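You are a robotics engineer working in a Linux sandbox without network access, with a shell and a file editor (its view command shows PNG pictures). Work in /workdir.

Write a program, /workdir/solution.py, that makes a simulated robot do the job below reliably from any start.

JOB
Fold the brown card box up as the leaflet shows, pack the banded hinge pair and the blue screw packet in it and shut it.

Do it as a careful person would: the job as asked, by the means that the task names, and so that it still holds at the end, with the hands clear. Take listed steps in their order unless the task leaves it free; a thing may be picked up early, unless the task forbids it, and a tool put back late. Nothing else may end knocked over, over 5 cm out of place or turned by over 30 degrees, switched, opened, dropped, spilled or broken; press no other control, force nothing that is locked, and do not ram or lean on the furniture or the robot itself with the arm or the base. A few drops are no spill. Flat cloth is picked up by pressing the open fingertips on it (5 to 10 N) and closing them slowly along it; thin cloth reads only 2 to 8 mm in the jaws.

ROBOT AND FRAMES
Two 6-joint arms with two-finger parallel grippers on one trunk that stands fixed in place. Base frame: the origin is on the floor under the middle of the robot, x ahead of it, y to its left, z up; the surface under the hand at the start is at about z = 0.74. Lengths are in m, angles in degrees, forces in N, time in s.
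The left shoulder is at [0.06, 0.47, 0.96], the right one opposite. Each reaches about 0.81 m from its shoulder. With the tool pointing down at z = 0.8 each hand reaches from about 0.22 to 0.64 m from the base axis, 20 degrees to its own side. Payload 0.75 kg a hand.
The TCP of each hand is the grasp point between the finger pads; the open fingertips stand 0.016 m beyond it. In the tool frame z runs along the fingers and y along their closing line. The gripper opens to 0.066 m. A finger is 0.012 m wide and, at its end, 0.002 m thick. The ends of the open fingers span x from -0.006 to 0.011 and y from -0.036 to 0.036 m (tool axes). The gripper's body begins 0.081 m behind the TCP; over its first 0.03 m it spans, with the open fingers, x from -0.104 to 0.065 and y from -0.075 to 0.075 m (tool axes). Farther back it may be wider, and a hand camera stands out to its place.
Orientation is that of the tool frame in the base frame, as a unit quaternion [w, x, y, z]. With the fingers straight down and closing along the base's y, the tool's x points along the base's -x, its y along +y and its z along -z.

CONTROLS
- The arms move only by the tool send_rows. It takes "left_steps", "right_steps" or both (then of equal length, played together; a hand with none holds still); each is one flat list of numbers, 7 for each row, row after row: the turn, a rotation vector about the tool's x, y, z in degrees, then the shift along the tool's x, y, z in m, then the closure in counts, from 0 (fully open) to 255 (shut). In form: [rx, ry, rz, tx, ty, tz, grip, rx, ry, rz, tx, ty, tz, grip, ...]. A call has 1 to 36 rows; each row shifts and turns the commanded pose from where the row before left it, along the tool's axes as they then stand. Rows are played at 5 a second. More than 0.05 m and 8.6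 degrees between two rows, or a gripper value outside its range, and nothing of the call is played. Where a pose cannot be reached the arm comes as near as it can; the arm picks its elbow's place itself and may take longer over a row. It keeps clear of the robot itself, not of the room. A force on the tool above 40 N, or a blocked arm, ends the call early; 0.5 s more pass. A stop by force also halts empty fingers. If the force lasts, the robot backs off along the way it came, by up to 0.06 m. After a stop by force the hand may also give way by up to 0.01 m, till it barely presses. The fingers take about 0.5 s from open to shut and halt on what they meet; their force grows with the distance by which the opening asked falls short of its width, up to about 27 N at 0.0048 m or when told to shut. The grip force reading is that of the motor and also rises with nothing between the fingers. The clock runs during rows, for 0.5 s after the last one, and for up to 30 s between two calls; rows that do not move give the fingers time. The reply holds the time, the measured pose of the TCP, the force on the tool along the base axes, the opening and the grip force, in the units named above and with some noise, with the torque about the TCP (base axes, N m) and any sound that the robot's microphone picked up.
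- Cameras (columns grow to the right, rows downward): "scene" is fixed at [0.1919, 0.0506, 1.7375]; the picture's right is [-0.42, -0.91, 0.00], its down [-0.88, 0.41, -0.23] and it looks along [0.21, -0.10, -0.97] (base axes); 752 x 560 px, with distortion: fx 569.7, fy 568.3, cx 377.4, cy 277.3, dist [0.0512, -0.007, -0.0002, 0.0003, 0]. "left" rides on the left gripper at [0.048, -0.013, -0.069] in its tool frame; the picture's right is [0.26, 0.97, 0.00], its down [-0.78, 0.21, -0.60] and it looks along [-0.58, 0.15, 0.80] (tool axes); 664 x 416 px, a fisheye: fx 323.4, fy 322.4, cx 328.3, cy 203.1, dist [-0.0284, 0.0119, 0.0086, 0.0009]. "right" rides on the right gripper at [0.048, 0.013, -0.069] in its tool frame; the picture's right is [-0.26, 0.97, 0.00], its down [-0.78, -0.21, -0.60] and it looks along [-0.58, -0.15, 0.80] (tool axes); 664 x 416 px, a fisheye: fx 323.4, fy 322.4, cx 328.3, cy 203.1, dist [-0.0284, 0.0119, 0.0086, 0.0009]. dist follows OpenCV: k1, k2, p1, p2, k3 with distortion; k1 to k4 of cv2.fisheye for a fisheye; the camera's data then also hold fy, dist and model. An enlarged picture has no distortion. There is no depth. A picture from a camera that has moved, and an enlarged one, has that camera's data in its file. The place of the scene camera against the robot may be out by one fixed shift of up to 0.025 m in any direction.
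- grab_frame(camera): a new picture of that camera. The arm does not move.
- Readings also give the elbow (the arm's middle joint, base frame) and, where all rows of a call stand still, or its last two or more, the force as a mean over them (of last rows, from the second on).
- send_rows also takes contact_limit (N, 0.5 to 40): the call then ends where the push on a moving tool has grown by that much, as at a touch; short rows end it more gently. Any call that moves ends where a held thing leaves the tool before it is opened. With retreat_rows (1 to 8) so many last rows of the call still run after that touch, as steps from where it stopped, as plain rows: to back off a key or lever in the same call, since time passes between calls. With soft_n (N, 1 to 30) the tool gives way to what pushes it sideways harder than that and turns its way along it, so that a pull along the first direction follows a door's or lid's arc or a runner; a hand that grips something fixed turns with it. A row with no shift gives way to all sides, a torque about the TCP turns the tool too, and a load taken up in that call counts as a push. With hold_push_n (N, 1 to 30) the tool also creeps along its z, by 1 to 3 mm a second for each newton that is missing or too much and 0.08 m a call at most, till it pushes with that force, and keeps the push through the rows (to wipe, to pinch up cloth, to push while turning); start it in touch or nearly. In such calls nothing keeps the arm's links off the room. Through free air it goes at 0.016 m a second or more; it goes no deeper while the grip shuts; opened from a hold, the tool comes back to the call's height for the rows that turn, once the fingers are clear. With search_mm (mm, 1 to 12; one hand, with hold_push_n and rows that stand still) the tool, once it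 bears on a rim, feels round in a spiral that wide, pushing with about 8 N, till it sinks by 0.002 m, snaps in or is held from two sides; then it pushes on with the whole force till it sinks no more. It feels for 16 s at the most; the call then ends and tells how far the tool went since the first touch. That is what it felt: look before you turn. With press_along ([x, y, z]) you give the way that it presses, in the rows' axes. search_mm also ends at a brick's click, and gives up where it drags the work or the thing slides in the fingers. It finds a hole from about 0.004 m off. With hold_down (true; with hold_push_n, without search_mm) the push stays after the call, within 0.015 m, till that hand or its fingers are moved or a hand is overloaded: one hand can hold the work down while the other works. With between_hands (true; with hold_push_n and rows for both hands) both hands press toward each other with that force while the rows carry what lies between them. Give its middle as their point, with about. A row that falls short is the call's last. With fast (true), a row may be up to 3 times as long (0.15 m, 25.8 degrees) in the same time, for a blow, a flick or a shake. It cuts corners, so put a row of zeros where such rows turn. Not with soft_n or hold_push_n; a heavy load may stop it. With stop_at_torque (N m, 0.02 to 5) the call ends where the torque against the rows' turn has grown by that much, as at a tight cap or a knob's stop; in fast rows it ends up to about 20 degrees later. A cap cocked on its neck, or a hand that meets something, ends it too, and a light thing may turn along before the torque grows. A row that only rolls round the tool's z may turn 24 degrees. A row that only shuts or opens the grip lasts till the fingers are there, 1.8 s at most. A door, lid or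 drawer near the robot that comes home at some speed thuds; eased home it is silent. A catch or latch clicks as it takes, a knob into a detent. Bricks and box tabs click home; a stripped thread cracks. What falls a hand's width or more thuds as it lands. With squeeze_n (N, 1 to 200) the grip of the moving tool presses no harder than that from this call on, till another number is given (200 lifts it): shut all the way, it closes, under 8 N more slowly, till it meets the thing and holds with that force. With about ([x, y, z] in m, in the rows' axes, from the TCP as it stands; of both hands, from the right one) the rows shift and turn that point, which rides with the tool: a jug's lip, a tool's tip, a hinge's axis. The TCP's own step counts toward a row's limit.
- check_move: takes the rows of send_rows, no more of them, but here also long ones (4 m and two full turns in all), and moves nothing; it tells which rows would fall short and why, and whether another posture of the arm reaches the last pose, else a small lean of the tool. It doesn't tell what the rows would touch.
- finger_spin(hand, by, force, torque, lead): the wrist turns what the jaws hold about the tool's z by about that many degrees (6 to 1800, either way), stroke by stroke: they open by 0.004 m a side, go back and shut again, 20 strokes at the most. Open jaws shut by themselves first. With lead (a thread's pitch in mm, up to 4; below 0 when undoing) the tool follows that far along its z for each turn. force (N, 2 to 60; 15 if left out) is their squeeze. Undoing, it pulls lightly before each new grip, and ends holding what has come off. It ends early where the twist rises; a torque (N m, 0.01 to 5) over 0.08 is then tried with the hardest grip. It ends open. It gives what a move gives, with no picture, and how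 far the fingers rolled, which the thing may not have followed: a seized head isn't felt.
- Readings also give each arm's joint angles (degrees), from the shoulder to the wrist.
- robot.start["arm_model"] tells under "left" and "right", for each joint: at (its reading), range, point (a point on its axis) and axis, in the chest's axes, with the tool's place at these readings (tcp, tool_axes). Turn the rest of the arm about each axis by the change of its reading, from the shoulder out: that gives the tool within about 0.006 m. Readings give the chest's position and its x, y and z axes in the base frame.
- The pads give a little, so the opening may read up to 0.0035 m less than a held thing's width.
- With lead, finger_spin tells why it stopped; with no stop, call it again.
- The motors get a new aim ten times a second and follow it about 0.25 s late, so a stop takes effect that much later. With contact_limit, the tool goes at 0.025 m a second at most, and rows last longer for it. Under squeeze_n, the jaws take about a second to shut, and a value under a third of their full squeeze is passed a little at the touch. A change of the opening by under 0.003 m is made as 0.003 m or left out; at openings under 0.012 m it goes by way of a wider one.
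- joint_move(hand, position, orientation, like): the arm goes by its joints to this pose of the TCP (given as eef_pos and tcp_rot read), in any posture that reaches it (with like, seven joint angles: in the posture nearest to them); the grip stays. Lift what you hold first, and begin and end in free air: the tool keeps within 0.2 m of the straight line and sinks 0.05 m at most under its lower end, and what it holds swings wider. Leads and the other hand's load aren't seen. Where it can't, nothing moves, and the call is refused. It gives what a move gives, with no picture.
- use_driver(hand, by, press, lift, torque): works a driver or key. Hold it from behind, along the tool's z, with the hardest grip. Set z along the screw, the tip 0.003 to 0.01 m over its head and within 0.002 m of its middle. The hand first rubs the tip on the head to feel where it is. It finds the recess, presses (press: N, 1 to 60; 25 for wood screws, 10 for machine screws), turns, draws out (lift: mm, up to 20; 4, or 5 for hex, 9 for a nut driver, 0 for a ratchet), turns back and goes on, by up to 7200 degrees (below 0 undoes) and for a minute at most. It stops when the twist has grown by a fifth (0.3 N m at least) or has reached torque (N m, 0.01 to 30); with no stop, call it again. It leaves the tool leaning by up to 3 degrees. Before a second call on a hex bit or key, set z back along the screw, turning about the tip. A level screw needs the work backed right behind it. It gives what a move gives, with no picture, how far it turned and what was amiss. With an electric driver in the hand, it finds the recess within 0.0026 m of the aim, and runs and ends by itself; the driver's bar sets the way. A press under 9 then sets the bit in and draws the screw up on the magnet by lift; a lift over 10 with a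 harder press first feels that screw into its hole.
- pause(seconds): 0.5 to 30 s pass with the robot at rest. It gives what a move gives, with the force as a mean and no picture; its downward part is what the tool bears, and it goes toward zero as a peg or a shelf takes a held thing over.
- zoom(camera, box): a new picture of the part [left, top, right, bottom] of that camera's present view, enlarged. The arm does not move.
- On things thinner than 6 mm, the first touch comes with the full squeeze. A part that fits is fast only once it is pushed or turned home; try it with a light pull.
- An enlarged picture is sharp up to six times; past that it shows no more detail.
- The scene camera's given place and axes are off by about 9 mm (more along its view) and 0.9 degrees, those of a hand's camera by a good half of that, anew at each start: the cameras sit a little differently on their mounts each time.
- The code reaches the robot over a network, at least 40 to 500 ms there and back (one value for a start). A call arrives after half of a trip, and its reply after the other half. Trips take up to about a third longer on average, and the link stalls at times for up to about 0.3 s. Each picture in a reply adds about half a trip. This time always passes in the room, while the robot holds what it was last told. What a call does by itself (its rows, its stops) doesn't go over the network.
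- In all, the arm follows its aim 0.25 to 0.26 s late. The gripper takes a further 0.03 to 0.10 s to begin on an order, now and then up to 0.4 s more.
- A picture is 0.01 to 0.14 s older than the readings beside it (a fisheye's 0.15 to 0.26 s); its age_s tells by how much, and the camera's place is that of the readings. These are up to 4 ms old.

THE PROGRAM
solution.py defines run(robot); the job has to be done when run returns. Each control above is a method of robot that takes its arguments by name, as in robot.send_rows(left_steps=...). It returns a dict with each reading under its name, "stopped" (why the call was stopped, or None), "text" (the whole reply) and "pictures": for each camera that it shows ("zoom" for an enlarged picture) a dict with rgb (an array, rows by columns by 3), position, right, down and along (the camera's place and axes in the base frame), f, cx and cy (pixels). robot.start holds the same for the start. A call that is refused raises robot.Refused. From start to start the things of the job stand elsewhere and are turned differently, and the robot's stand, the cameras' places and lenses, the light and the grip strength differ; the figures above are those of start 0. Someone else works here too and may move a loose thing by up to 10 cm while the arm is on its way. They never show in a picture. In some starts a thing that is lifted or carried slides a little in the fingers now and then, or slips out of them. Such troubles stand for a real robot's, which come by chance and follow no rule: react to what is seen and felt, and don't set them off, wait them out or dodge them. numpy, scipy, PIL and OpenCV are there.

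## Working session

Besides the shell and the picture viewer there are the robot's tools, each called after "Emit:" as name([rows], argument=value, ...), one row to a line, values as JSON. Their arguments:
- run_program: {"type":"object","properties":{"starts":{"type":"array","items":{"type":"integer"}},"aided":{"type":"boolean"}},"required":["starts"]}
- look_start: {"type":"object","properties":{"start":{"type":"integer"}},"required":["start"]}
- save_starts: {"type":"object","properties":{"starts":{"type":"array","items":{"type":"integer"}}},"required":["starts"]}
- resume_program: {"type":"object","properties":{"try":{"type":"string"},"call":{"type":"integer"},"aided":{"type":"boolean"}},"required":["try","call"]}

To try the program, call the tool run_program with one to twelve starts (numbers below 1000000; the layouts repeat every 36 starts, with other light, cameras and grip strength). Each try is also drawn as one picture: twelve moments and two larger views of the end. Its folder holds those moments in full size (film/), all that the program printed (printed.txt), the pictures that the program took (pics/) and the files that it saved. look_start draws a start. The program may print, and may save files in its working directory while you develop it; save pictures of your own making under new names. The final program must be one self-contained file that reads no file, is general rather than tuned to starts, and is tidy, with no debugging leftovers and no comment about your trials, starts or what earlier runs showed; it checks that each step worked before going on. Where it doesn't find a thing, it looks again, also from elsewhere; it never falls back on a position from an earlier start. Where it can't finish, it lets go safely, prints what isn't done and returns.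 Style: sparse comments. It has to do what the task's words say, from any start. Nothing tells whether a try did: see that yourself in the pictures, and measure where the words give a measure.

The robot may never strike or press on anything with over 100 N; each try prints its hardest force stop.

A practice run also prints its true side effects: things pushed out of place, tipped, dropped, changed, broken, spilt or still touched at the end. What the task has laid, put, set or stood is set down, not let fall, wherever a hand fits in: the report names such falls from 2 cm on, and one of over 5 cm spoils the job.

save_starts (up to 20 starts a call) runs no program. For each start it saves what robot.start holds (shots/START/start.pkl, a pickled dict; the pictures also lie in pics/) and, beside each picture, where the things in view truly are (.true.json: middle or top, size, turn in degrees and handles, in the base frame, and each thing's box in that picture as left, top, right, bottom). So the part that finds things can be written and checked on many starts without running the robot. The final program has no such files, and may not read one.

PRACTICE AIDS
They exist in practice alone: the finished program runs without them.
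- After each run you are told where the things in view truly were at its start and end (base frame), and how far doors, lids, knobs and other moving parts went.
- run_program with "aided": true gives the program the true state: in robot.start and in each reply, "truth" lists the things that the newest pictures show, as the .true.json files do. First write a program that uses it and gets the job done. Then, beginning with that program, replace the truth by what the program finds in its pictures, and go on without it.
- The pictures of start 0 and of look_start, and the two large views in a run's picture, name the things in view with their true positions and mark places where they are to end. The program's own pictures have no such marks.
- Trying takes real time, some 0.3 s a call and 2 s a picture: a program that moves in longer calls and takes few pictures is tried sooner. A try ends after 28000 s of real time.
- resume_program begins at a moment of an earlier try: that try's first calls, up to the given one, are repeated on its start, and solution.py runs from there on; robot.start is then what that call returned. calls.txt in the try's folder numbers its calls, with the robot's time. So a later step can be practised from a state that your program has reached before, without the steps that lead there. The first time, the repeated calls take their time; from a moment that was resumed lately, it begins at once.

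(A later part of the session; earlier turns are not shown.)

View /tmp/a.png

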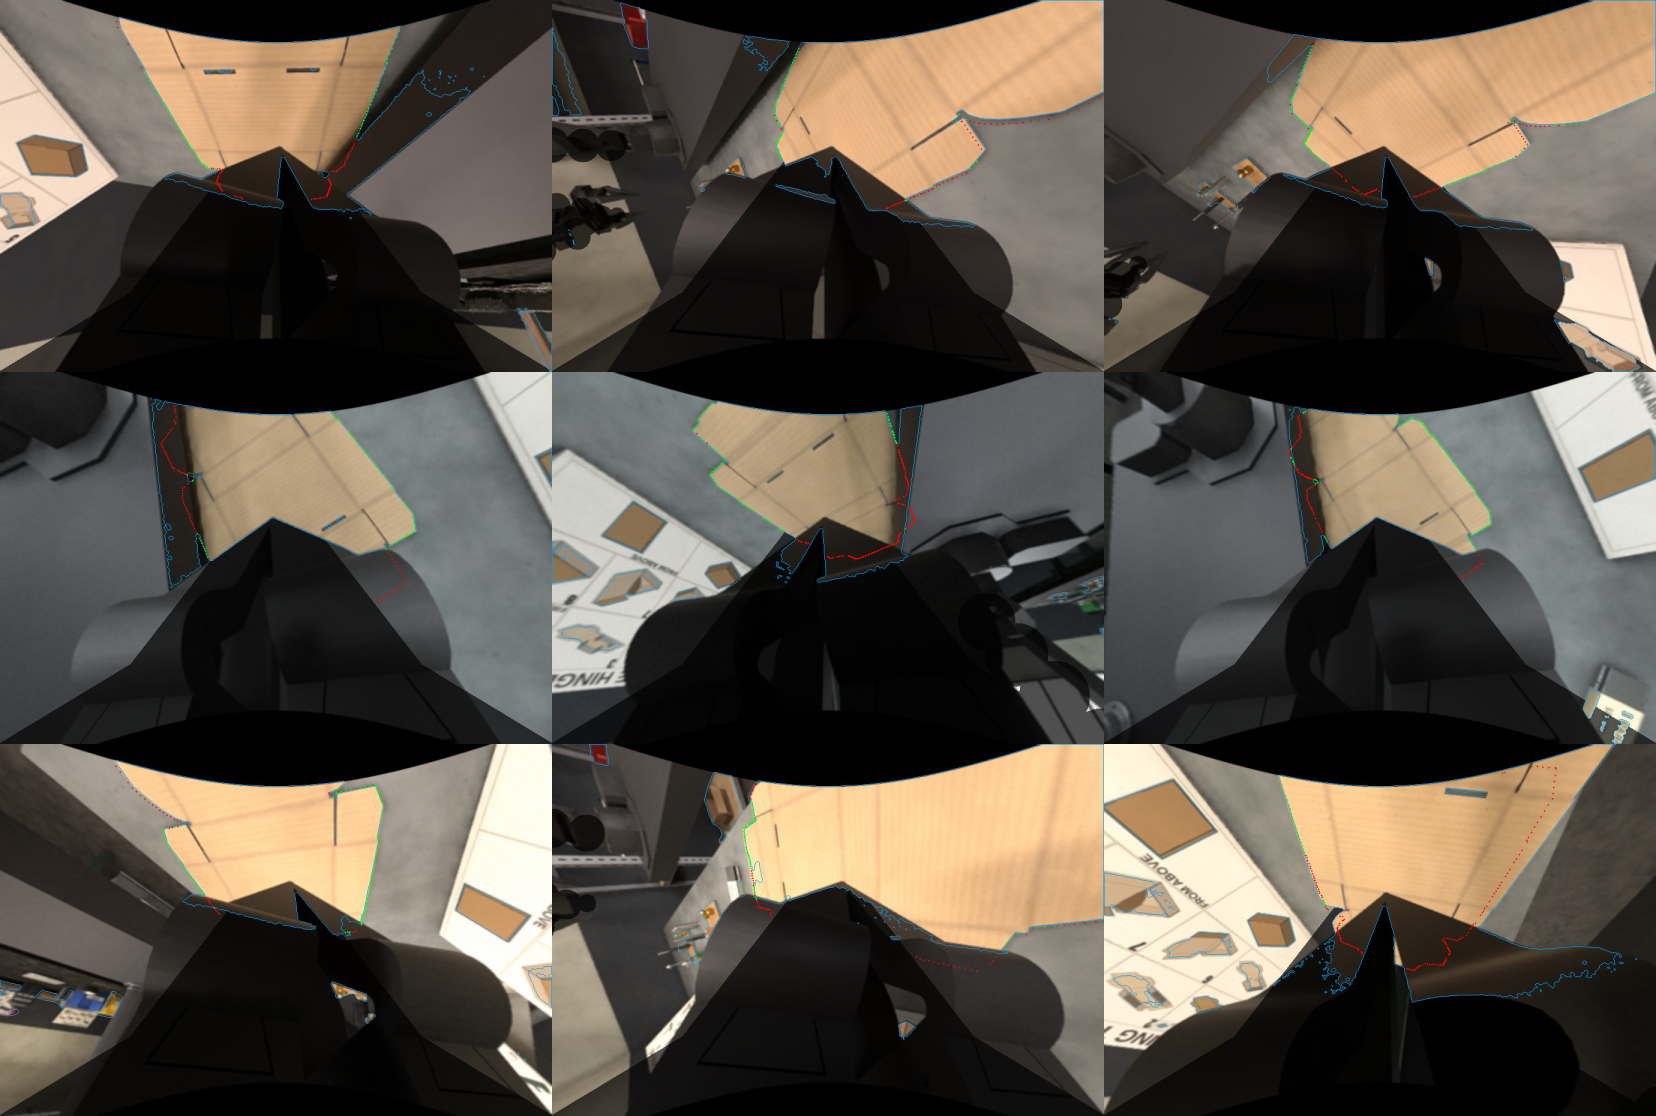

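```bash
cd /workdir; ls; ls src dev; wc -l src/*.py dev/*.py; cat src/a_kin.py
```

```text
dev
pics
runs
shots
solution.py
src
start0
dev:
__pycache__
aid.py
aid2.py
base.py
boxm.py
build.py
chk.py
hand.py
lay.py
m1.py
m2.py
off.py
p0_kin.py
plot.py
prog.py
resume.txt
s_full.py
show.py
t1.py
t10.py
t2.py
t3.py
t4.py
t5.py
t6.py
t7.py
t8.py
t9.py
tape.py
txt.py

src:
a_kin.py
b_box.py
c_eye.py
d_look.py
   290 src/a_kin.py
    78 src/b_box.py
   141 src/c_eye.py
   121 src/d_look.py
    24 dev/aid.py
    29 dev/aid2.py
   144 dev/base.py
    33 dev/boxm.py
     5 dev/build.py
    64 dev/chk.py
    12 dev/hand.py
    27 dev/lay.py
    77 dev/m1.py
   163 dev/m2.py
    22 dev/off.py
   266 dev/p0_kin.py
    11 dev/plot.py
   636 dev/prog.py
    23 dev/s_full.py
    10 dev/show.py
    17 dev/t1.py
    32 dev/t10.py
    23 dev/t2.py
    23 dev/t3.py
    28 dev/t4.py
    25 dev/t5.py
    11 dev/t6.py
    11 dev/t7.py
    14 dev/t8.py
     9 dev/t9.py
    47 dev/tape.py
     5 dev/txt.py
  2421 total
"""Folds the card box, packs the hinge pair and the screw packet, and shuts it. Lengths are in mm, angles in degrees."""
import re
from collections import namedtuple
from itertools import product

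import cv2
import numpy as np
from scipy import ndimage, optimize
from scipy.spatial.transform import Rotation

X, Y, Z = np.eye(3)
TABLE = 740.0
HANDS = ('left', 'right')


class Failed(Exception):
    """A step of the job cannot be done."""


def sin(a):
    return np.sin(np.radians(a))


def cos(a):
    return np.cos(np.radians(a))


def atan(y, x):
    return np.degrees(np.arctan2(y, x))


def wrap(a, period=360):
    return (a + period / 2) % period - period / 2


def vec(*v):
    return np.array(v, float)


def norm(v):
    return float(np.linalg.norm(v))


def turn(v):
    return cv2.Rodrigues(np.radians(np.asarray(v, float)))[0]


def turn_vector(R):
    return np.degrees(Rotation.from_matrix(R).as_rotvec())


def rx(a):
    return turn(X * a)


def ry(a):
    return turn(Y * a)


def rz(a):
    return turn(Z * a)


# ---------------------------------------------------------------- arms

UPPER_ARM, ELBOW_SKEW, FOREARM, HAND_LENGTH = 305.9, 11.23, 300.0, 199.7
FLANGE = ry(90)
TIP = vec(2.5, 0, 16)
OPEN = 66.0
STIFFNESS = 1000 * vec(4.5, 7, 3.8, 1.3, 2.5, 0.25)
LOWEST, HIGHEST = vec(-170, -100, 5, -170, -100, -170), vec(170, 68, 174, 170, 122, 170)

# The hand as balls in the tool frame: x, y, z, radius.
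HAND_BALLS = vec((2, 0, 0, 16), (2, 0, -30, 28), (2, 0, -62, 38), (2, 52, -89, 30), (2, -52, -89, 30), (0, 0, -105, 38),
                 (0, 0, -150, 36), (-78, 0, -112, 33), (-45, 0, -120, 25), (54, 0, -76, 27))

Way = namedtuple('Way', 'tip R gap force', defaults=(None, np.zeros(3)))


def tool(azimuth, tilt, roll=0):
    """Fingers leaning from straight down toward the azimuth; at roll 0 the closing line is level."""
    return rz(azimuth) @ ry(180 - tilt) @ rz(roll)


class Arm:
    """Kinematics of one arm, and the command that brings its soft joints to a wanted pose."""

    def __init__(self, name, reading):
        self.name = name
        self.side = -1 if name == 'left' else 1
        self.shoulder = vec(60, -470 * self.side, 960)
        self.offset, self.mount_error = np.zeros(6), np.zeros(6)
        self.way = Way(None, None, OPEN)
        self.restart(reading)
        (p, R), (eye, axes) = self.forward(self.q), picture_pose(reading['pictures'][name])
        self.mount = R.T @ (eye - p), R.T @ axes

    def chain(self, q):
        s = self.side
        A = rz(s * q[0])
        elbow = self.shoulder + A @ ry(q[1] + ELBOW_SKEW)[:, 2] * UPPER_ARM
        B = A @ ry(q[1] + q[2] - 90)
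        wrist = elbow + B[:, 0] * FOREARM
        C = B @ rx(s * q[3])
        D = C @ ry(q[4])
        R = D @ rx(s * q[5]) @ FLANGE
        axes = np.array([s * Z, A[:, 1], A[:, 1], s * B[:, 0], C[:, 1], s * D[:, 0]])
        return wrist + R[:, 2] * HAND_LENGTH, R, axes, np.array([self.shoulder] * 2 + [elbow] + [wrist] * 3)

    def forward(self, q):
        return self.chain(q)[:2]

    def inverse(self, p, R, like):
        s = self.side
        w = p - R[:, 2] * HAND_LENGTH - self.shoulder
        d = norm(w)
        if d >= UPPER_ARM + FOREARM:
            return None
        azimuth = atan(w[1], w[0])
        a = np.degrees(np.arccos((UPPER_ARM ** 2 + d * d - FOREARM ** 2) / (2 * UPPER_ARM * d)))
        b = np.degrees(np.arccos((UPPER_ARM ** 2 + FOREARM ** 2 - d * d) / (2 * UPPER_ARM * FOREARM)))
        q2, q3 = atan(np.hypot(w[0], w[1]), w[2]) - a - ELBOW_SKEW, 180 - b + ELBOW_SKEW
        M = (rz(azimuth) @ ry(q2 + q3 - 90)).T @ R @ FLANGE.T
        q4, q5, q6 = atan(M[1, 0], -M[2, 0]), np.degrees(np.arccos(np.clip(M[0, 0], -1, 1))), atan(M[0, 1], M[0, 2])
        both = [vec(s * azimuth, q2, q3, s * q4, q5, s * q6),
                vec(s * azimuth, q2, q3, s * wrap(q4 + 180), -q5, s * wrap(q6 + 180))]
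        return both[0] if like is None else min(both, key=lambda q: np.abs(q - like).sum())

    def joints(self, reading):
        w, x, y, z = reading[self.name + '_tcp_rot']
        rough = np.delete(np.array(reading[self.name + '_joint angles'], float), 2)
        q = self.inverse(1000 * np.array(reading[self.name + '_eef_pos']), Rotation.from_quat([x, y, z, w]).as_matrix(), rough)
        return rough if q is None else q

    def tip_at(self, q):
        p, R = self.forward(q + self.offset)
        return p + R @ TIP, R

    def camera(self, q, errors=None):
        offset, error = (self.offset, self.mount_error) if errors is None else (errors[:6], errors[6:12])
        p, R = self.forward(q + offset)
        return p + R @ (self.mount[0] + error[:3]), R @ self.mount[1] @ turn(error[3:])

    def gaze(self, target, R, distance):
        """The way from which the hand's camera has the target just over its shut fingers."""
        sight = self.mount[1] @ vec(0, -sin(17), cos(17))
        return Way(target - R @ (distance * sight + self.mount[0] - TIP), R, 0)

    def balls(self, q):
        p, R, _, points = self.chain(q + self.offset)
        links = np.vstack([np.linspace(points[3], points[2], 7), np.linspace(points[2], points[0], 6)[1:]])
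        return np.vstack([np.c_[p + HAND_BALLS[:, :3] @ R.T, HAND_BALLS[:, 3]], np.c_[links, np.full(len(links), 48)]])

    def within(self, q, margin=4):
        return q is not None and bool(np.all((q > LOWEST + margin) & (q < HIGHEST - margin)))

    def joints_for(self, tip, R, like=None):
        q = self.inverse(tip - R @ TIP, R, like)
        return None if q is None else q - self.offset

    def sag(self, q):
        """The joints' give under gravity, and the half width of their friction band."""
        p, _, _, points = self.chain(q)
        out = rz(self.side * q[0])[:, 0] / 1000
        a, b, c = np.diff(np.array([points[0], points[2], points[3], p]) @ out)
        load = a + 0.893 * b + 0.281 * c
        return -vec(0, 3.07 * load, 1.116 * (b + 0.253 * c), 0, 1.07 * c, 0), vec(0.13, 0.33 + 1.81 * load, 0.43, 0.135, 0.176, 0.14)

    def restart(self, reading):
        self.q = self.joints(reading)
        self.drag, self.travel = vec(0, 0.225, 0.338, 0, 0.353, 0), np.zeros(6)
        give, band = self.sag(self.q)
        self.command = self.forward(self.q + give + band * self.drag)
        self.way = Way(*self.tip_at(self.q), self.way.gap)

    def settle(self, reading):
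        """In free air: correct the kept command by what the reading shows."""
        q = self.joints(reading)
        aim = self.inverse(*self.command, q)
        if aim is not None:
            give, band = self.sag(q)
            self.drag = np.where(np.abs(self.travel) > 1, self.drag, np.clip((aim - q - give) / band, -1, 1))
            self.command = self.forward(q + give + band * self.drag)
        self.q = q
        self.way = Way(*self.tip_at(q), self.way.gap)

    def solve(self, way, like=None):
        q = self.joints_for(way.tip, way.R, like)
        if q is None:
            raise Failed(f'the {self.name} hand cannot reach its work')
        return q

    def row(self, way):
        q = self.solve(way, self.q)
        p, R, axes, points = self.chain(q)
        push = np.cross(axes, p + R @ TIP - points) @ way.force / STIFFNESS
        step = q - self.q
        self.drag = np.clip(self.drag + (step + np.clip(0.2 * push, -0.15, 0.15)) / 0.08, -1, 1)
        self.travel = step + np.where(step * self.travel < 0, 0, self.travel)
        self.q, self.way = q, way
        give, band = self.sag(q)
        (p0, R0), (p1, R1) = self.command, self.forward(q + give + band * self.drag + push)
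        r, t = turn_vector(R0.T @ R1), R0.T @ (p1 - p0)
        over = max(norm(r) / 8.4, norm(t) / 49, 1)
        self.command = p0 + R0 @ t / over, R0 @ turn(r / over)
        return [*(r / over), *(t / over / 1000), np.clip(255 * (1 - way.gap / OPEN), 0, 255)]

    def line(self, ways, speed=25, spin=6, rows=1):
        """Ways cut into rows; a gap of 0 shuts the fingers at once."""
        path, a, q = [], self.way, self.q
        for b in ways:
            b = b._replace(gap=a.gap) if b.gap is None else b
            r = turn_vector(a.R.T @ b.R)
            ramp = a.gap > 0 and b.gap > 0
            before, q = q, self.solve(b, q)
            n = max(rows, int(np.ceil(max(norm(b.tip - a.tip) / speed, norm(r) / spin, np.abs(q - before).max() / 9))))
            for t in np.arange(1, n + 1) / n:
                path.append(Way(a.tip + (b.tip - a.tip) * t, a.R @ turn(r * t),
                                a.gap + (b.gap - a.gap) * t if ramp else b.gap, a.force + (b.force - a.force) * t))
            a = b
        return path

    def swing(self, way):
        """A move by the joints."""
        q = self.solve(way)
        n = 2 + int(max(norm(way.tip - self.way.tip) / 30, np.abs(q - self.q).max() / 5, norm(turn_vector(way.R @ self.way.R.T)) / 5))
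        gap = self.way.gap if way.gap is None else way.gap
        return [Way(*self.tip_at(self.q + (q - self.q) * t), gap) for t in np.arange(1, n + 1) / n]


class Rig:
    """Both arms, played together."""

    def __init__(self, robot):
        self.robot, self.reading = robot, robot.start
        self.arms = {h: Arm(h, robot.start) for h in HANDS}
        self.heard = ''

    def play(self, paths, carrying=False, **options):
        """Plays the rows; False if the call was stopped or fell short. Card that springs out of a pinch is no reason to stop."""
        n = max(len(p) for p in paths.values()) + 1
        for h, p in paths.items():
            p = p + p[-1:] * (n - len(p))
            paths[h] = [b._replace(gap=a.gap) for a, b in zip([self.arms[h].way] + p, p)]
        i = 0
        while i < n:
            steps = {h + '_steps': [float(x) for way in p[i:i + 36] for x in self.arms[h].row(way)] for h, p in paths.items()}
            self.note(self.robot.send_rows(**steps, **options))
            why = self.reading['stopped']
            if not why:
                if 'out of reach' in self.reading['text']:
                    return False
                i += 36
                continue
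            pressing = {h: [arm.way] * n for h, arm in self.arms.items() if arm.way.force.any()}
            for arm in self.arms.values():
                arm.restart(self.reading)
            if carrying or 'left the tool' not in why:
                return False
            paths = {**pressing, **paths}
            i = min(i + int(re.search(r'row (\d+)', why)[1]), n - 1)
        return True

    def note(self, reading):
        self.reading = reading
        self.heard += reading['text'] + '\n'

    def move(self, hand, *ways, speed=25, spin=6, rows=1, **options):
        return self.play({hand: self.arms[hand].line(ways, speed, spin, rows)}, **options)

    def swing(self, **goals):
        done = self.play({h: self.arms[h].swing(way) for h, way in goals.items()})
        for h in goals:
            self.settle(h)
        return done

    def settle(self, hand):
        self.arms[hand].settle(self.reading)

    def wait(self, seconds):
        self.note(self.robot.pause(seconds=seconds))

    def gap(self, hand):
        return 1000 * self.reading[hand + '_grip_width']

    def tip(self, hand):
        return self.arms[hand].tip_at(self.arms[hand].joints(self.reading))

    def miss(self, hand):
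        return self.tip(hand)[0] - self.arms[hand].way.tip
```

```bash
cd /workdir; cat src/b_box.py src/c_eye.py src/d_look.py
```

```text
# ---------------------------------------------------------------- the blank

CARD = 3.0
# Box frame: origin under the middle of the floor, +y toward the lid. Each panel: parent, a point on its crease, outward direction, outline.
Panel = namedtuple('Panel', 'parent crease out outline')


def mirrored(outline):
    return [(-x, y) for x, y in outline[::-1]]


def symmetric(*half):
    return list(half) + mirrored(half)


PANELS = {
    'floor': Panel(None, (0, 0), (0, 1), symmetric((86.5, -71.6), (86.5, 71.6))),
    'front wall': Panel('floor', (0, -71.6), (0, -1), symmetric((87.8, -121.7), (87.8, -76.8), (86.5, -71.6))),
    'wall top': Panel('front wall', (0, -121.7), (0, -1), symmetric((83.7, -128.3), (83.9, -121.7))),
    'inner wall': Panel('wall top', (0, -128.3), (0, -1), symmetric((80.7, -175), (83.7, -128.3))),
    'back wall': Panel('floor', (0, 71.6), (0, 1), symmetric((86.6, 71.6), (86.6, 121.6))),
    'lid': Panel('back wall', (0, 121.6), (0, 1), symmetric((82.5, 121.6), (82.5, 254.5))),
    'flap': Panel('lid', (0, 254.5), (0, 1), symmetric((77.3, 254.5), (65.8, 295.7)))}
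for side, sign, flip in (('far', 1, list), ('near', -1, mirrored)):
    PANELS.update({
        f'{side} side': Panel('floor', (86.5 * sign, 10), (sign, 0), flip([(86.5, -68.2), (136.5, -68.2), (136.5, 68.2), (86.5, 68.2)])),
        f'{side} front ear': Panel(f'{side} side', (86.5 * sign, -68.2), (0, -1),
                                   flip([(89.5, -68.2), (89.5, -127.2), (124.6, -127.2), (134.6, -107.2), (134.6, -68.2)])),
        f'{side} back ear': Panel(f'{side} side', (86.5 * sign, 68.2), (0, 1),
                                  flip([(89.5, 68.2), (134.6, 68.2), (134.6, 105.2), (124.6, 125.2), (89.5, 125.2)])),
        f'{side} wing': Panel('lid', (82.3 * sign, 202), (sign, 0), flip([(82.5, 127.6), (90.6, 129), (98.9, 134.8), (107.3, 144.3),
                                                                       (115.9, 157.4), (124.3, 173.5), (124.3, 231.1), (82.5, 247.3)])),
        f'{side} tab': Panel('inner wall', (0, -175), (0, -1), flip([(30, -175), (31.9, -178), (63.1, -178), (65, -175)]))})


def both_faces(outline, step=None):
    ring = np.array(outline, float)
    if step:
        ring = np.vstack([np.linspace(a, b, int(norm(b - a) / step) + 1, endpoint=False) for a, b in zip(ring, np.roll(ring, -1, 0))])
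    return np.vstack([np.c_[ring, np.full(len(ring), z)] for z in (0, CARD)])


CORNERS = {name: both_faces(panel.outline) for name, panel in PANELS.items()}
EDGES = {name: both_faces(panel.outline, 5) for name, panel in PANELS.items()}


class Box(namedtuple('Box', 'x y yaw angles')):
    """Where the box stands, and how far each crease is folded."""

    @property
    def origin(self):
        return vec(self.x, self.y, TABLE)

    def point(self, p):
        return self.origin + np.asarray(p, float) @ rz(self.yaw).T

    def local(self, p):
        return (np.asarray(p, float) - self.origin) @ rz(self.yaw)

    def way(self, tip, R, gap=None, force=(0, 0, 0)):
        return Way(self.point(tip), rz(self.yaw) @ R, gap, rz(self.yaw) @ np.asarray(force, float))

    def angle(self, name):
        return self.angles.get(name, 0.0)

    def folded(self, angles):
        return self._replace(angles={**self.angles, **angles})

    def place(self, points):
        """Points given per panel on the flat blank, as they now stand in the base frame."""
        frames = {None: (self.origin, rz(self.yaw))}
        for name, (parent, crease, out, _) in PANELS.items():
            t, R = frames[parent]
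            if self.angle(name):
                pivot, Q = vec(*crease, CARD / 2), turn(vec(out[1], -out[0], 0) * self.angle(name))
                t, R = t + R @ (pivot - Q @ pivot), R @ Q
            frames[name] = t, R
        return {name: frames[name][0] + p @ frames[name][1].T for name, p in points.items()}
# ---------------------------------------------------------------- seeing

def picture_pose(picture):
    u, _, v = np.linalg.svd(np.array([picture['right'], picture['down'], picture['along']]).T)
    return 1000 * np.array(picture['position']), u @ v


def disc(radius):
    return cv2.getStructuringElement(cv2.MORPH_ELLIPSE, (2 * radius + 1, 2 * radius + 1))


def closed(mask, radius=2):
    return cv2.morphologyEx(mask.astype(np.uint8), cv2.MORPH_CLOSE, disc(radius))


def sample(image, uv, order=1):
    return ndimage.map_coordinates(image, [uv[:, 1], uv[:, 0]], order=order, mode='nearest')


class View:
    """A picture without distortion: what in it is card, and where its camera stood."""

    def __init__(self, picture, hand=None, q=None):
        self.hand, self.q = hand, q
        self.pose = picture_pose(picture)
        self.f = picture['f']
        given = np.array([[self.f, 0, picture['cx']], [0, picture.get('fy', self.f), picture['cy']], [0, 0, 1]])
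        fisheye = picture.get('model') == 'fisheye'
        self.size = (920, 620) if fisheye else picture['rgb'].shape[1::-1]
        self.centre = vec(*self.size) / 2
        plain = np.array([[self.f, 0, self.centre[0]], [0, self.f, self.centre[1]], [0, 0, 1]])
        maps = (cv2.fisheye if fisheye else cv2).initUndistortRectifyMap(
            given, np.array(picture.get('dist', np.zeros(5)), float), np.eye(3), plain, self.size, cv2.CV_32FC1)
        self.rgb = cv2.GaussianBlur(cv2.remap(picture['rgb'], *maps, cv2.INTER_LINEAR).astype(np.float32), (0, 0), 0.8)
        self.known = cv2.remap(np.ones(picture['rgb'].shape[:2], np.uint8), *maps, cv2.INTER_NEAREST)
        self.light = self.rgb.sum(2)
        warm = (self.rgb[..., 0] - self.rgb[..., 2]) / (self.light + 20)
        lit = self.light > 0.45 * np.percentile(self.light, 90)
        grey = warm[lit & (warm < 0.09)]
        self.warm = warm - (np.median(grey) if len(grey) > 3000 else 0.01)
        self.card = closed(cv2.morphologyEx(((self.warm > 0.075) & (self.light > 60)).astype(np.uint8), cv2.MORPH_OPEN, disc(1)))
        self.distance = None

    def hide(self, mask):
        """Takes out what the robot may cover, and measures the distance to the card's outline."""
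        self.known &= (mask == 0) | (self.card > 0)
        bare = self.known & (1 - self.card)
        self.distance = np.where(self.card > 0, 0.5 - cv2.distanceTransform(1 - bare, cv2.DIST_L2, 5),
                                 cv2.distanceTransform(1 - self.card, cv2.DIST_L2, 5) - 0.5)
        self.clear = cv2.erode(self.known, disc(4), borderValue=0)
        return self

    def project(self, points, pose=None):
        p, R = pose or self.pose
        c = (points - p) @ R
        return self.centre + self.f * c[:, :2] / np.maximum(c[:, 2:], 15)

    def blank(self):
        return np.zeros(self.size[::-1], np.uint8)

    def draw(self, box):
        mask = self.blank()
        for corners in box.place(CORNERS).values():
            cv2.fillConvexPoly(mask, cv2.convexHull(np.round(16 * self.project(corners)).astype(np.int32)), 1, shift=4)
        return mask

    def outline(self, box):
        """The points of the box's edges that lie on its outline here, per panel."""
        inner = cv2.erode(closed(self.draw(box)), disc(1))
        chosen = {}
        for name, points in box.place(EDGES).items():
            uv = self.project(points)
            keep = (sample(inner, uv, 0) == 0) & (sample(self.clear, uv, 0) > 0)
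            if keep.any():
                chosen[name] = EDGES[name][keep]
        return chosen

    def misses(self, box, outline, pose=None):
        if not outline:
            return np.zeros(0)
        return sample(self.distance, self.project(np.vstack(list(box.place(outline).values())), pose))

    def mismatch(self, box):
        return cv2.countNonZero((self.draw(box) ^ self.card) & self.known)

    def from_above(self, image, low, high, step, height=CARD):
        """The picture as a map of the plane at that height; rows run along x."""
        x, y = np.mgrid[low[0]:high[0]:step, low[1]:high[1]:step]
        uv = self.project(np.c_[x.ravel(), y.ravel(), np.full(x.size, TABLE + height)]).astype(np.float32).reshape(*x.shape, 2)
        return cv2.remap(image, uv[..., 0], uv[..., 1], cv2.INTER_LINEAR)

    def search(self, box, reach, turns, step=4):
        """The best place for the box within that reach and among those turns."""
        low, high = box.origin[:2] - 340, box.origin[:2] + 340
        seen = self.from_above(self.known * (2 * self.card.astype(np.float32) - 1), low - reach, high + reach, step)
        best = -np.inf, box
        for yaw in box.yaw + np.asarray(turns):
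            shape = self.plan(box._replace(yaw=yaw), low, step, 680 // step)
            score = cv2.matchTemplate(seen, 2 * shape - cv2.dilate(shape, disc(3)), cv2.TM_CCORR)
            i, j = np.unravel_index(score.argmax(), score.shape)
            if score[i, j] > best[0]:
                best = score[i, j], box._replace(x=box.x + i * step - reach, y=box.y + j * step - reach, yaw=wrap(yaw))
        return best[1]

    def plan(self, box, low, step, size):
        shape, eye = np.zeros((size, size), np.float32), self.pose[0]
        for corners in box.place(CORNERS).values():
            flat = eye + (corners - eye) * (eye[2] - TABLE - CARD) / np.maximum(eye[2] - corners[:, 2:], 20)
            cv2.fillConvexPoly(shape, cv2.convexHull(np.round(16 * (flat[:, 1::-1] - low[::-1]) / step).astype(np.int32)), 1, shift=4)
        return shape


def solve(residuals, x, spread, scale, rounds=4, start=None):
    """Robust Gauss-Newton with a prior of that spread about the start; residuals are in pixels."""
    x, spread = np.array(x, float), np.asarray(spread, float)
    start = x.copy() if start is None else start
    for _ in range(rounds):
        r = residuals(x)
        J = np.array([(residuals(x + d) - residuals(x - d)) / 0.3 for d in 0.15 * np.eye(len(x))]).T
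        weight = 0.1 / (1 + (r / scale) ** 2) ** 2 / max(scale / 2, 1) ** 2
        x -= np.linalg.solve(J.T @ (weight[:, None] * J) + np.diag(spread ** -2), J.T @ (weight * r) + (x - start) / spread ** 2)
    return x


def refine(views, box, names=(), scales=(10, 4, 2)):
    """Fits the box's place and the named creases to the outlines."""
    def at(x):
        return Box(*x[:3], box.angles).folded(dict(zip(names, x[3:])))

    x = start = vec(*box[:3], *map(box.angle, names))
    for scale in scales:
        outlines = [view.outline(at(x)) for view in views]
        x = solve(lambda x: np.concatenate([view.misses(at(x), outline) for view, outline in zip(views, outlines)]),
                  x, [15, 15, 6] + [8] * len(names), scale, 3, start)
    return at(x)


def agreement(views, box, names=PANELS):
    """The share of the outline of the named panels that lies on the card's edge, and how much of it is in view."""
    misses = np.concatenate([view.misses(box, {n: p for n, p in view.outline(box).items() if n in names}) for view in views])
    return (np.mean(np.abs(misses) < 2) if len(misses) else 0.0), len(misses)
# ---------------------------------------------------------------- looking and calibrating

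PARKED = {'left': Way(vec(300, 450, 980), tool(-50, 15), OPEN), 'right': Way(vec(300, -330, 990), tool(50, 15), OPEN)}
FINGERS = vec((0, -0.33), (0.1, -0.29), (0.75, 0.55), (1.5, 1.0), (-1.5, 1.0), (-0.75, 0.55), (-0.1, -0.29))
LANDMARKS = vec((80, -175, CARD), (-80, -175, CARD), (135, 0, CARD), (-135, 0, CARD), (120, 230, CARD), (-120, 230, CARD))
ERROR_SPREAD = vec(1.5, 1, 1, 2.5, 2, 3, 4, 4, 4, 0.5, 0.5, 0.5, 0.5)


def other(hand):
    return HANDS[1 - HANDS.index(hand)]


class Looker(Rig):
    """Knows where the box is, and how the arms' readings differ from the truth."""

    box = None

    def park(self, *hands):
        self.swing(**{h: PARKED[h] for h in hands})

    def in_free_air(self, hand, q):
        balls, others = self.arms[hand].balls(q), self.arms[other(hand)].balls(self.arms[other(hand)].q)
        x, _, z, r = balls.T
        apart = np.linalg.norm(balls[:, None, :3] - others[:, :3], axis=2) - r[:, None] - others[:, 3]
        return bool(np.all(z - r - TABLE > np.clip(1.7 * (x + r - 540), 140, 300)) and apart.min() > 40)

    def view(self, camera):
        picture = self.robot.grab_frame(camera=camera)['pictures'][camera]
        joints = {h: arm.joints(self.reading) for h, arm in self.arms.items()}
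        view = View(picture, camera, joints.get(camera))
        mask = view.blank()
        if camera in HANDS:
            view.pose = self.arms[camera].camera(view.q)
            cv2.fillPoly(mask, [np.int32(view.centre + view.f * FINGERS)], 1)
        for hand in set(HANDS) - {camera}:
            balls = self.arms[hand].balls(joints[hand])
            depth = (balls[:, :3] - view.pose[0]) @ view.pose[1][:, 2]
            for (u, v), r, d in zip(view.project(balls[:, :3]), balls[:, 3], depth):
                if d > r:
                    cv2.circle(mask, (int(u), int(v)), int(view.f * (r + 6) / d), 1, -1)
        return view.hide(mask)

    def view_from(self, hand, way):
        self.play({hand: self.arms[hand].swing(way) + [way] * 2})
        self.settle(hand)
        return self.view(hand)

    def telling_views(self, hand, count):
        """Views of the flat blank, each chosen to tell the most about the arm's errors that the others leave open."""
        arm, marks = self.arms[hand], self.box.point(LANDMARKS)
        choices = []
        for yaw, azimuth, tilt, distance in product(range(-135, 136, 45), range(0, 360, 45), (0, 22, 44), (290, 370, 480)):
            R = rz(azimuth) @ ry(-tilt) @ rz(-azimuth) @ tool(yaw, 0)
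            way = arm.gaze(marks.mean(0), R, distance)
            q = arm.joints_for(way.tip, way.R)
            if (tilt or not azimuth) and arm.within(q, 10) and way.tip[0] > 250 and self.in_free_air(hand, q):
                def pixels(errors):
                    p, R = arm.camera(q, errors)
                    c = (marks - p) @ R
                    return (323 * c[:, :2] / c[:, 2:]).ravel()
                if arm.camera(q)[0][2] - TABLE > 0.62 * distance:
                    J = np.array([(pixels(d) - pixels(-d)) / 0.2 for d in 0.1 * np.eye(12)]).T
                    choices.append((way, q, J.T @ J))
        known, last = np.diag(ERROR_SPREAD[:12] ** -2), arm.q
        for _ in range(count):
            choices.sort(key=lambda c: np.abs(c[1] - last).max() / 250 - np.linalg.slogdet(known + c[2])[1])
            for i, (way, q, gain) in enumerate(choices):
                if all(self.in_free_air(hand, p) for p in np.linspace(last, q, 8)):
                    known, last = known + gain, q
                    del choices[i]
                    yield way
                    break

    def calibrate(self):
        """The flat blank is the target: its outline in many views gives each joint's offset and each camera's seat."""
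        views = []
        for hand in HANDS:
            views += [self.view_from(hand, way) for way in self.telling_views(hand, 9)]
            self.park(hand)
        return self.fit_arms(views)

    def fit_arms(self, views):
        def errors(x, hand):
            return x[3:].reshape(2, -1)[HANDS.index(hand)]

        def pose(x, view):
            return self.arms[view.hand].camera(view.q, errors(x, view.hand))

        def marks(x):
            return np.concatenate([(view.project(Box(*x[:3], {}).point(LANDMARKS), pose(x, view)) - seen).ravel()
                                   for view, seen in zip(views, apparent)])

        def edges(x):
            box = Box(*x[:3], {})
            return np.concatenate([sample(view.distance, view.project(box.point(points), pose(x, view))) + errors(x, view.hand)[12]
                                   for view, points in zip(views, outlines)])

        apparent = [view.project(view.search(self.box, 96, range(-15, 16, 3)).point(LANDMARKS)) for view in views]
        x = start = np.r_[self.box[:3], np.zeros(26)]
        spread = np.r_[30, 30, 5, ERROR_SPREAD, ERROR_SPREAD]
        for scale in (60, 20, 8):
            x = solve(marks, x, spread * scale, scale, 2, start)
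        for scale in (10, 5, 2.5, 1.5):
            for view in views:
                view.pose = pose(x, view)
            outlines = [np.vstack([np.zeros((0, 3)), *view.outline(Box(*x[:3], {})).values()]) for view in views]
            x = solve(edges, x, spread, scale, 3, start)
        self.box = Box(*x[:3], {})
        self.fits = [agreement([view], self.box)[0] for view in views]
        if np.sort(self.fits)[1] < 0.6:
            return False
        for hand, arm in self.arms.items():
            arm.offset, arm.mount_error = errors(x, hand)[:6], errors(x, hand)[6:12]
            arm.settle(self.reading)
        self.x = x
        return True

    def find_blank(self):
        view = self.view('scene')
        self.box = refine([view], view.search(Box(420, 150, 0, {}), 240, range(0, 360, 6), 8))
        return agreement([view], self.box)[0]
```

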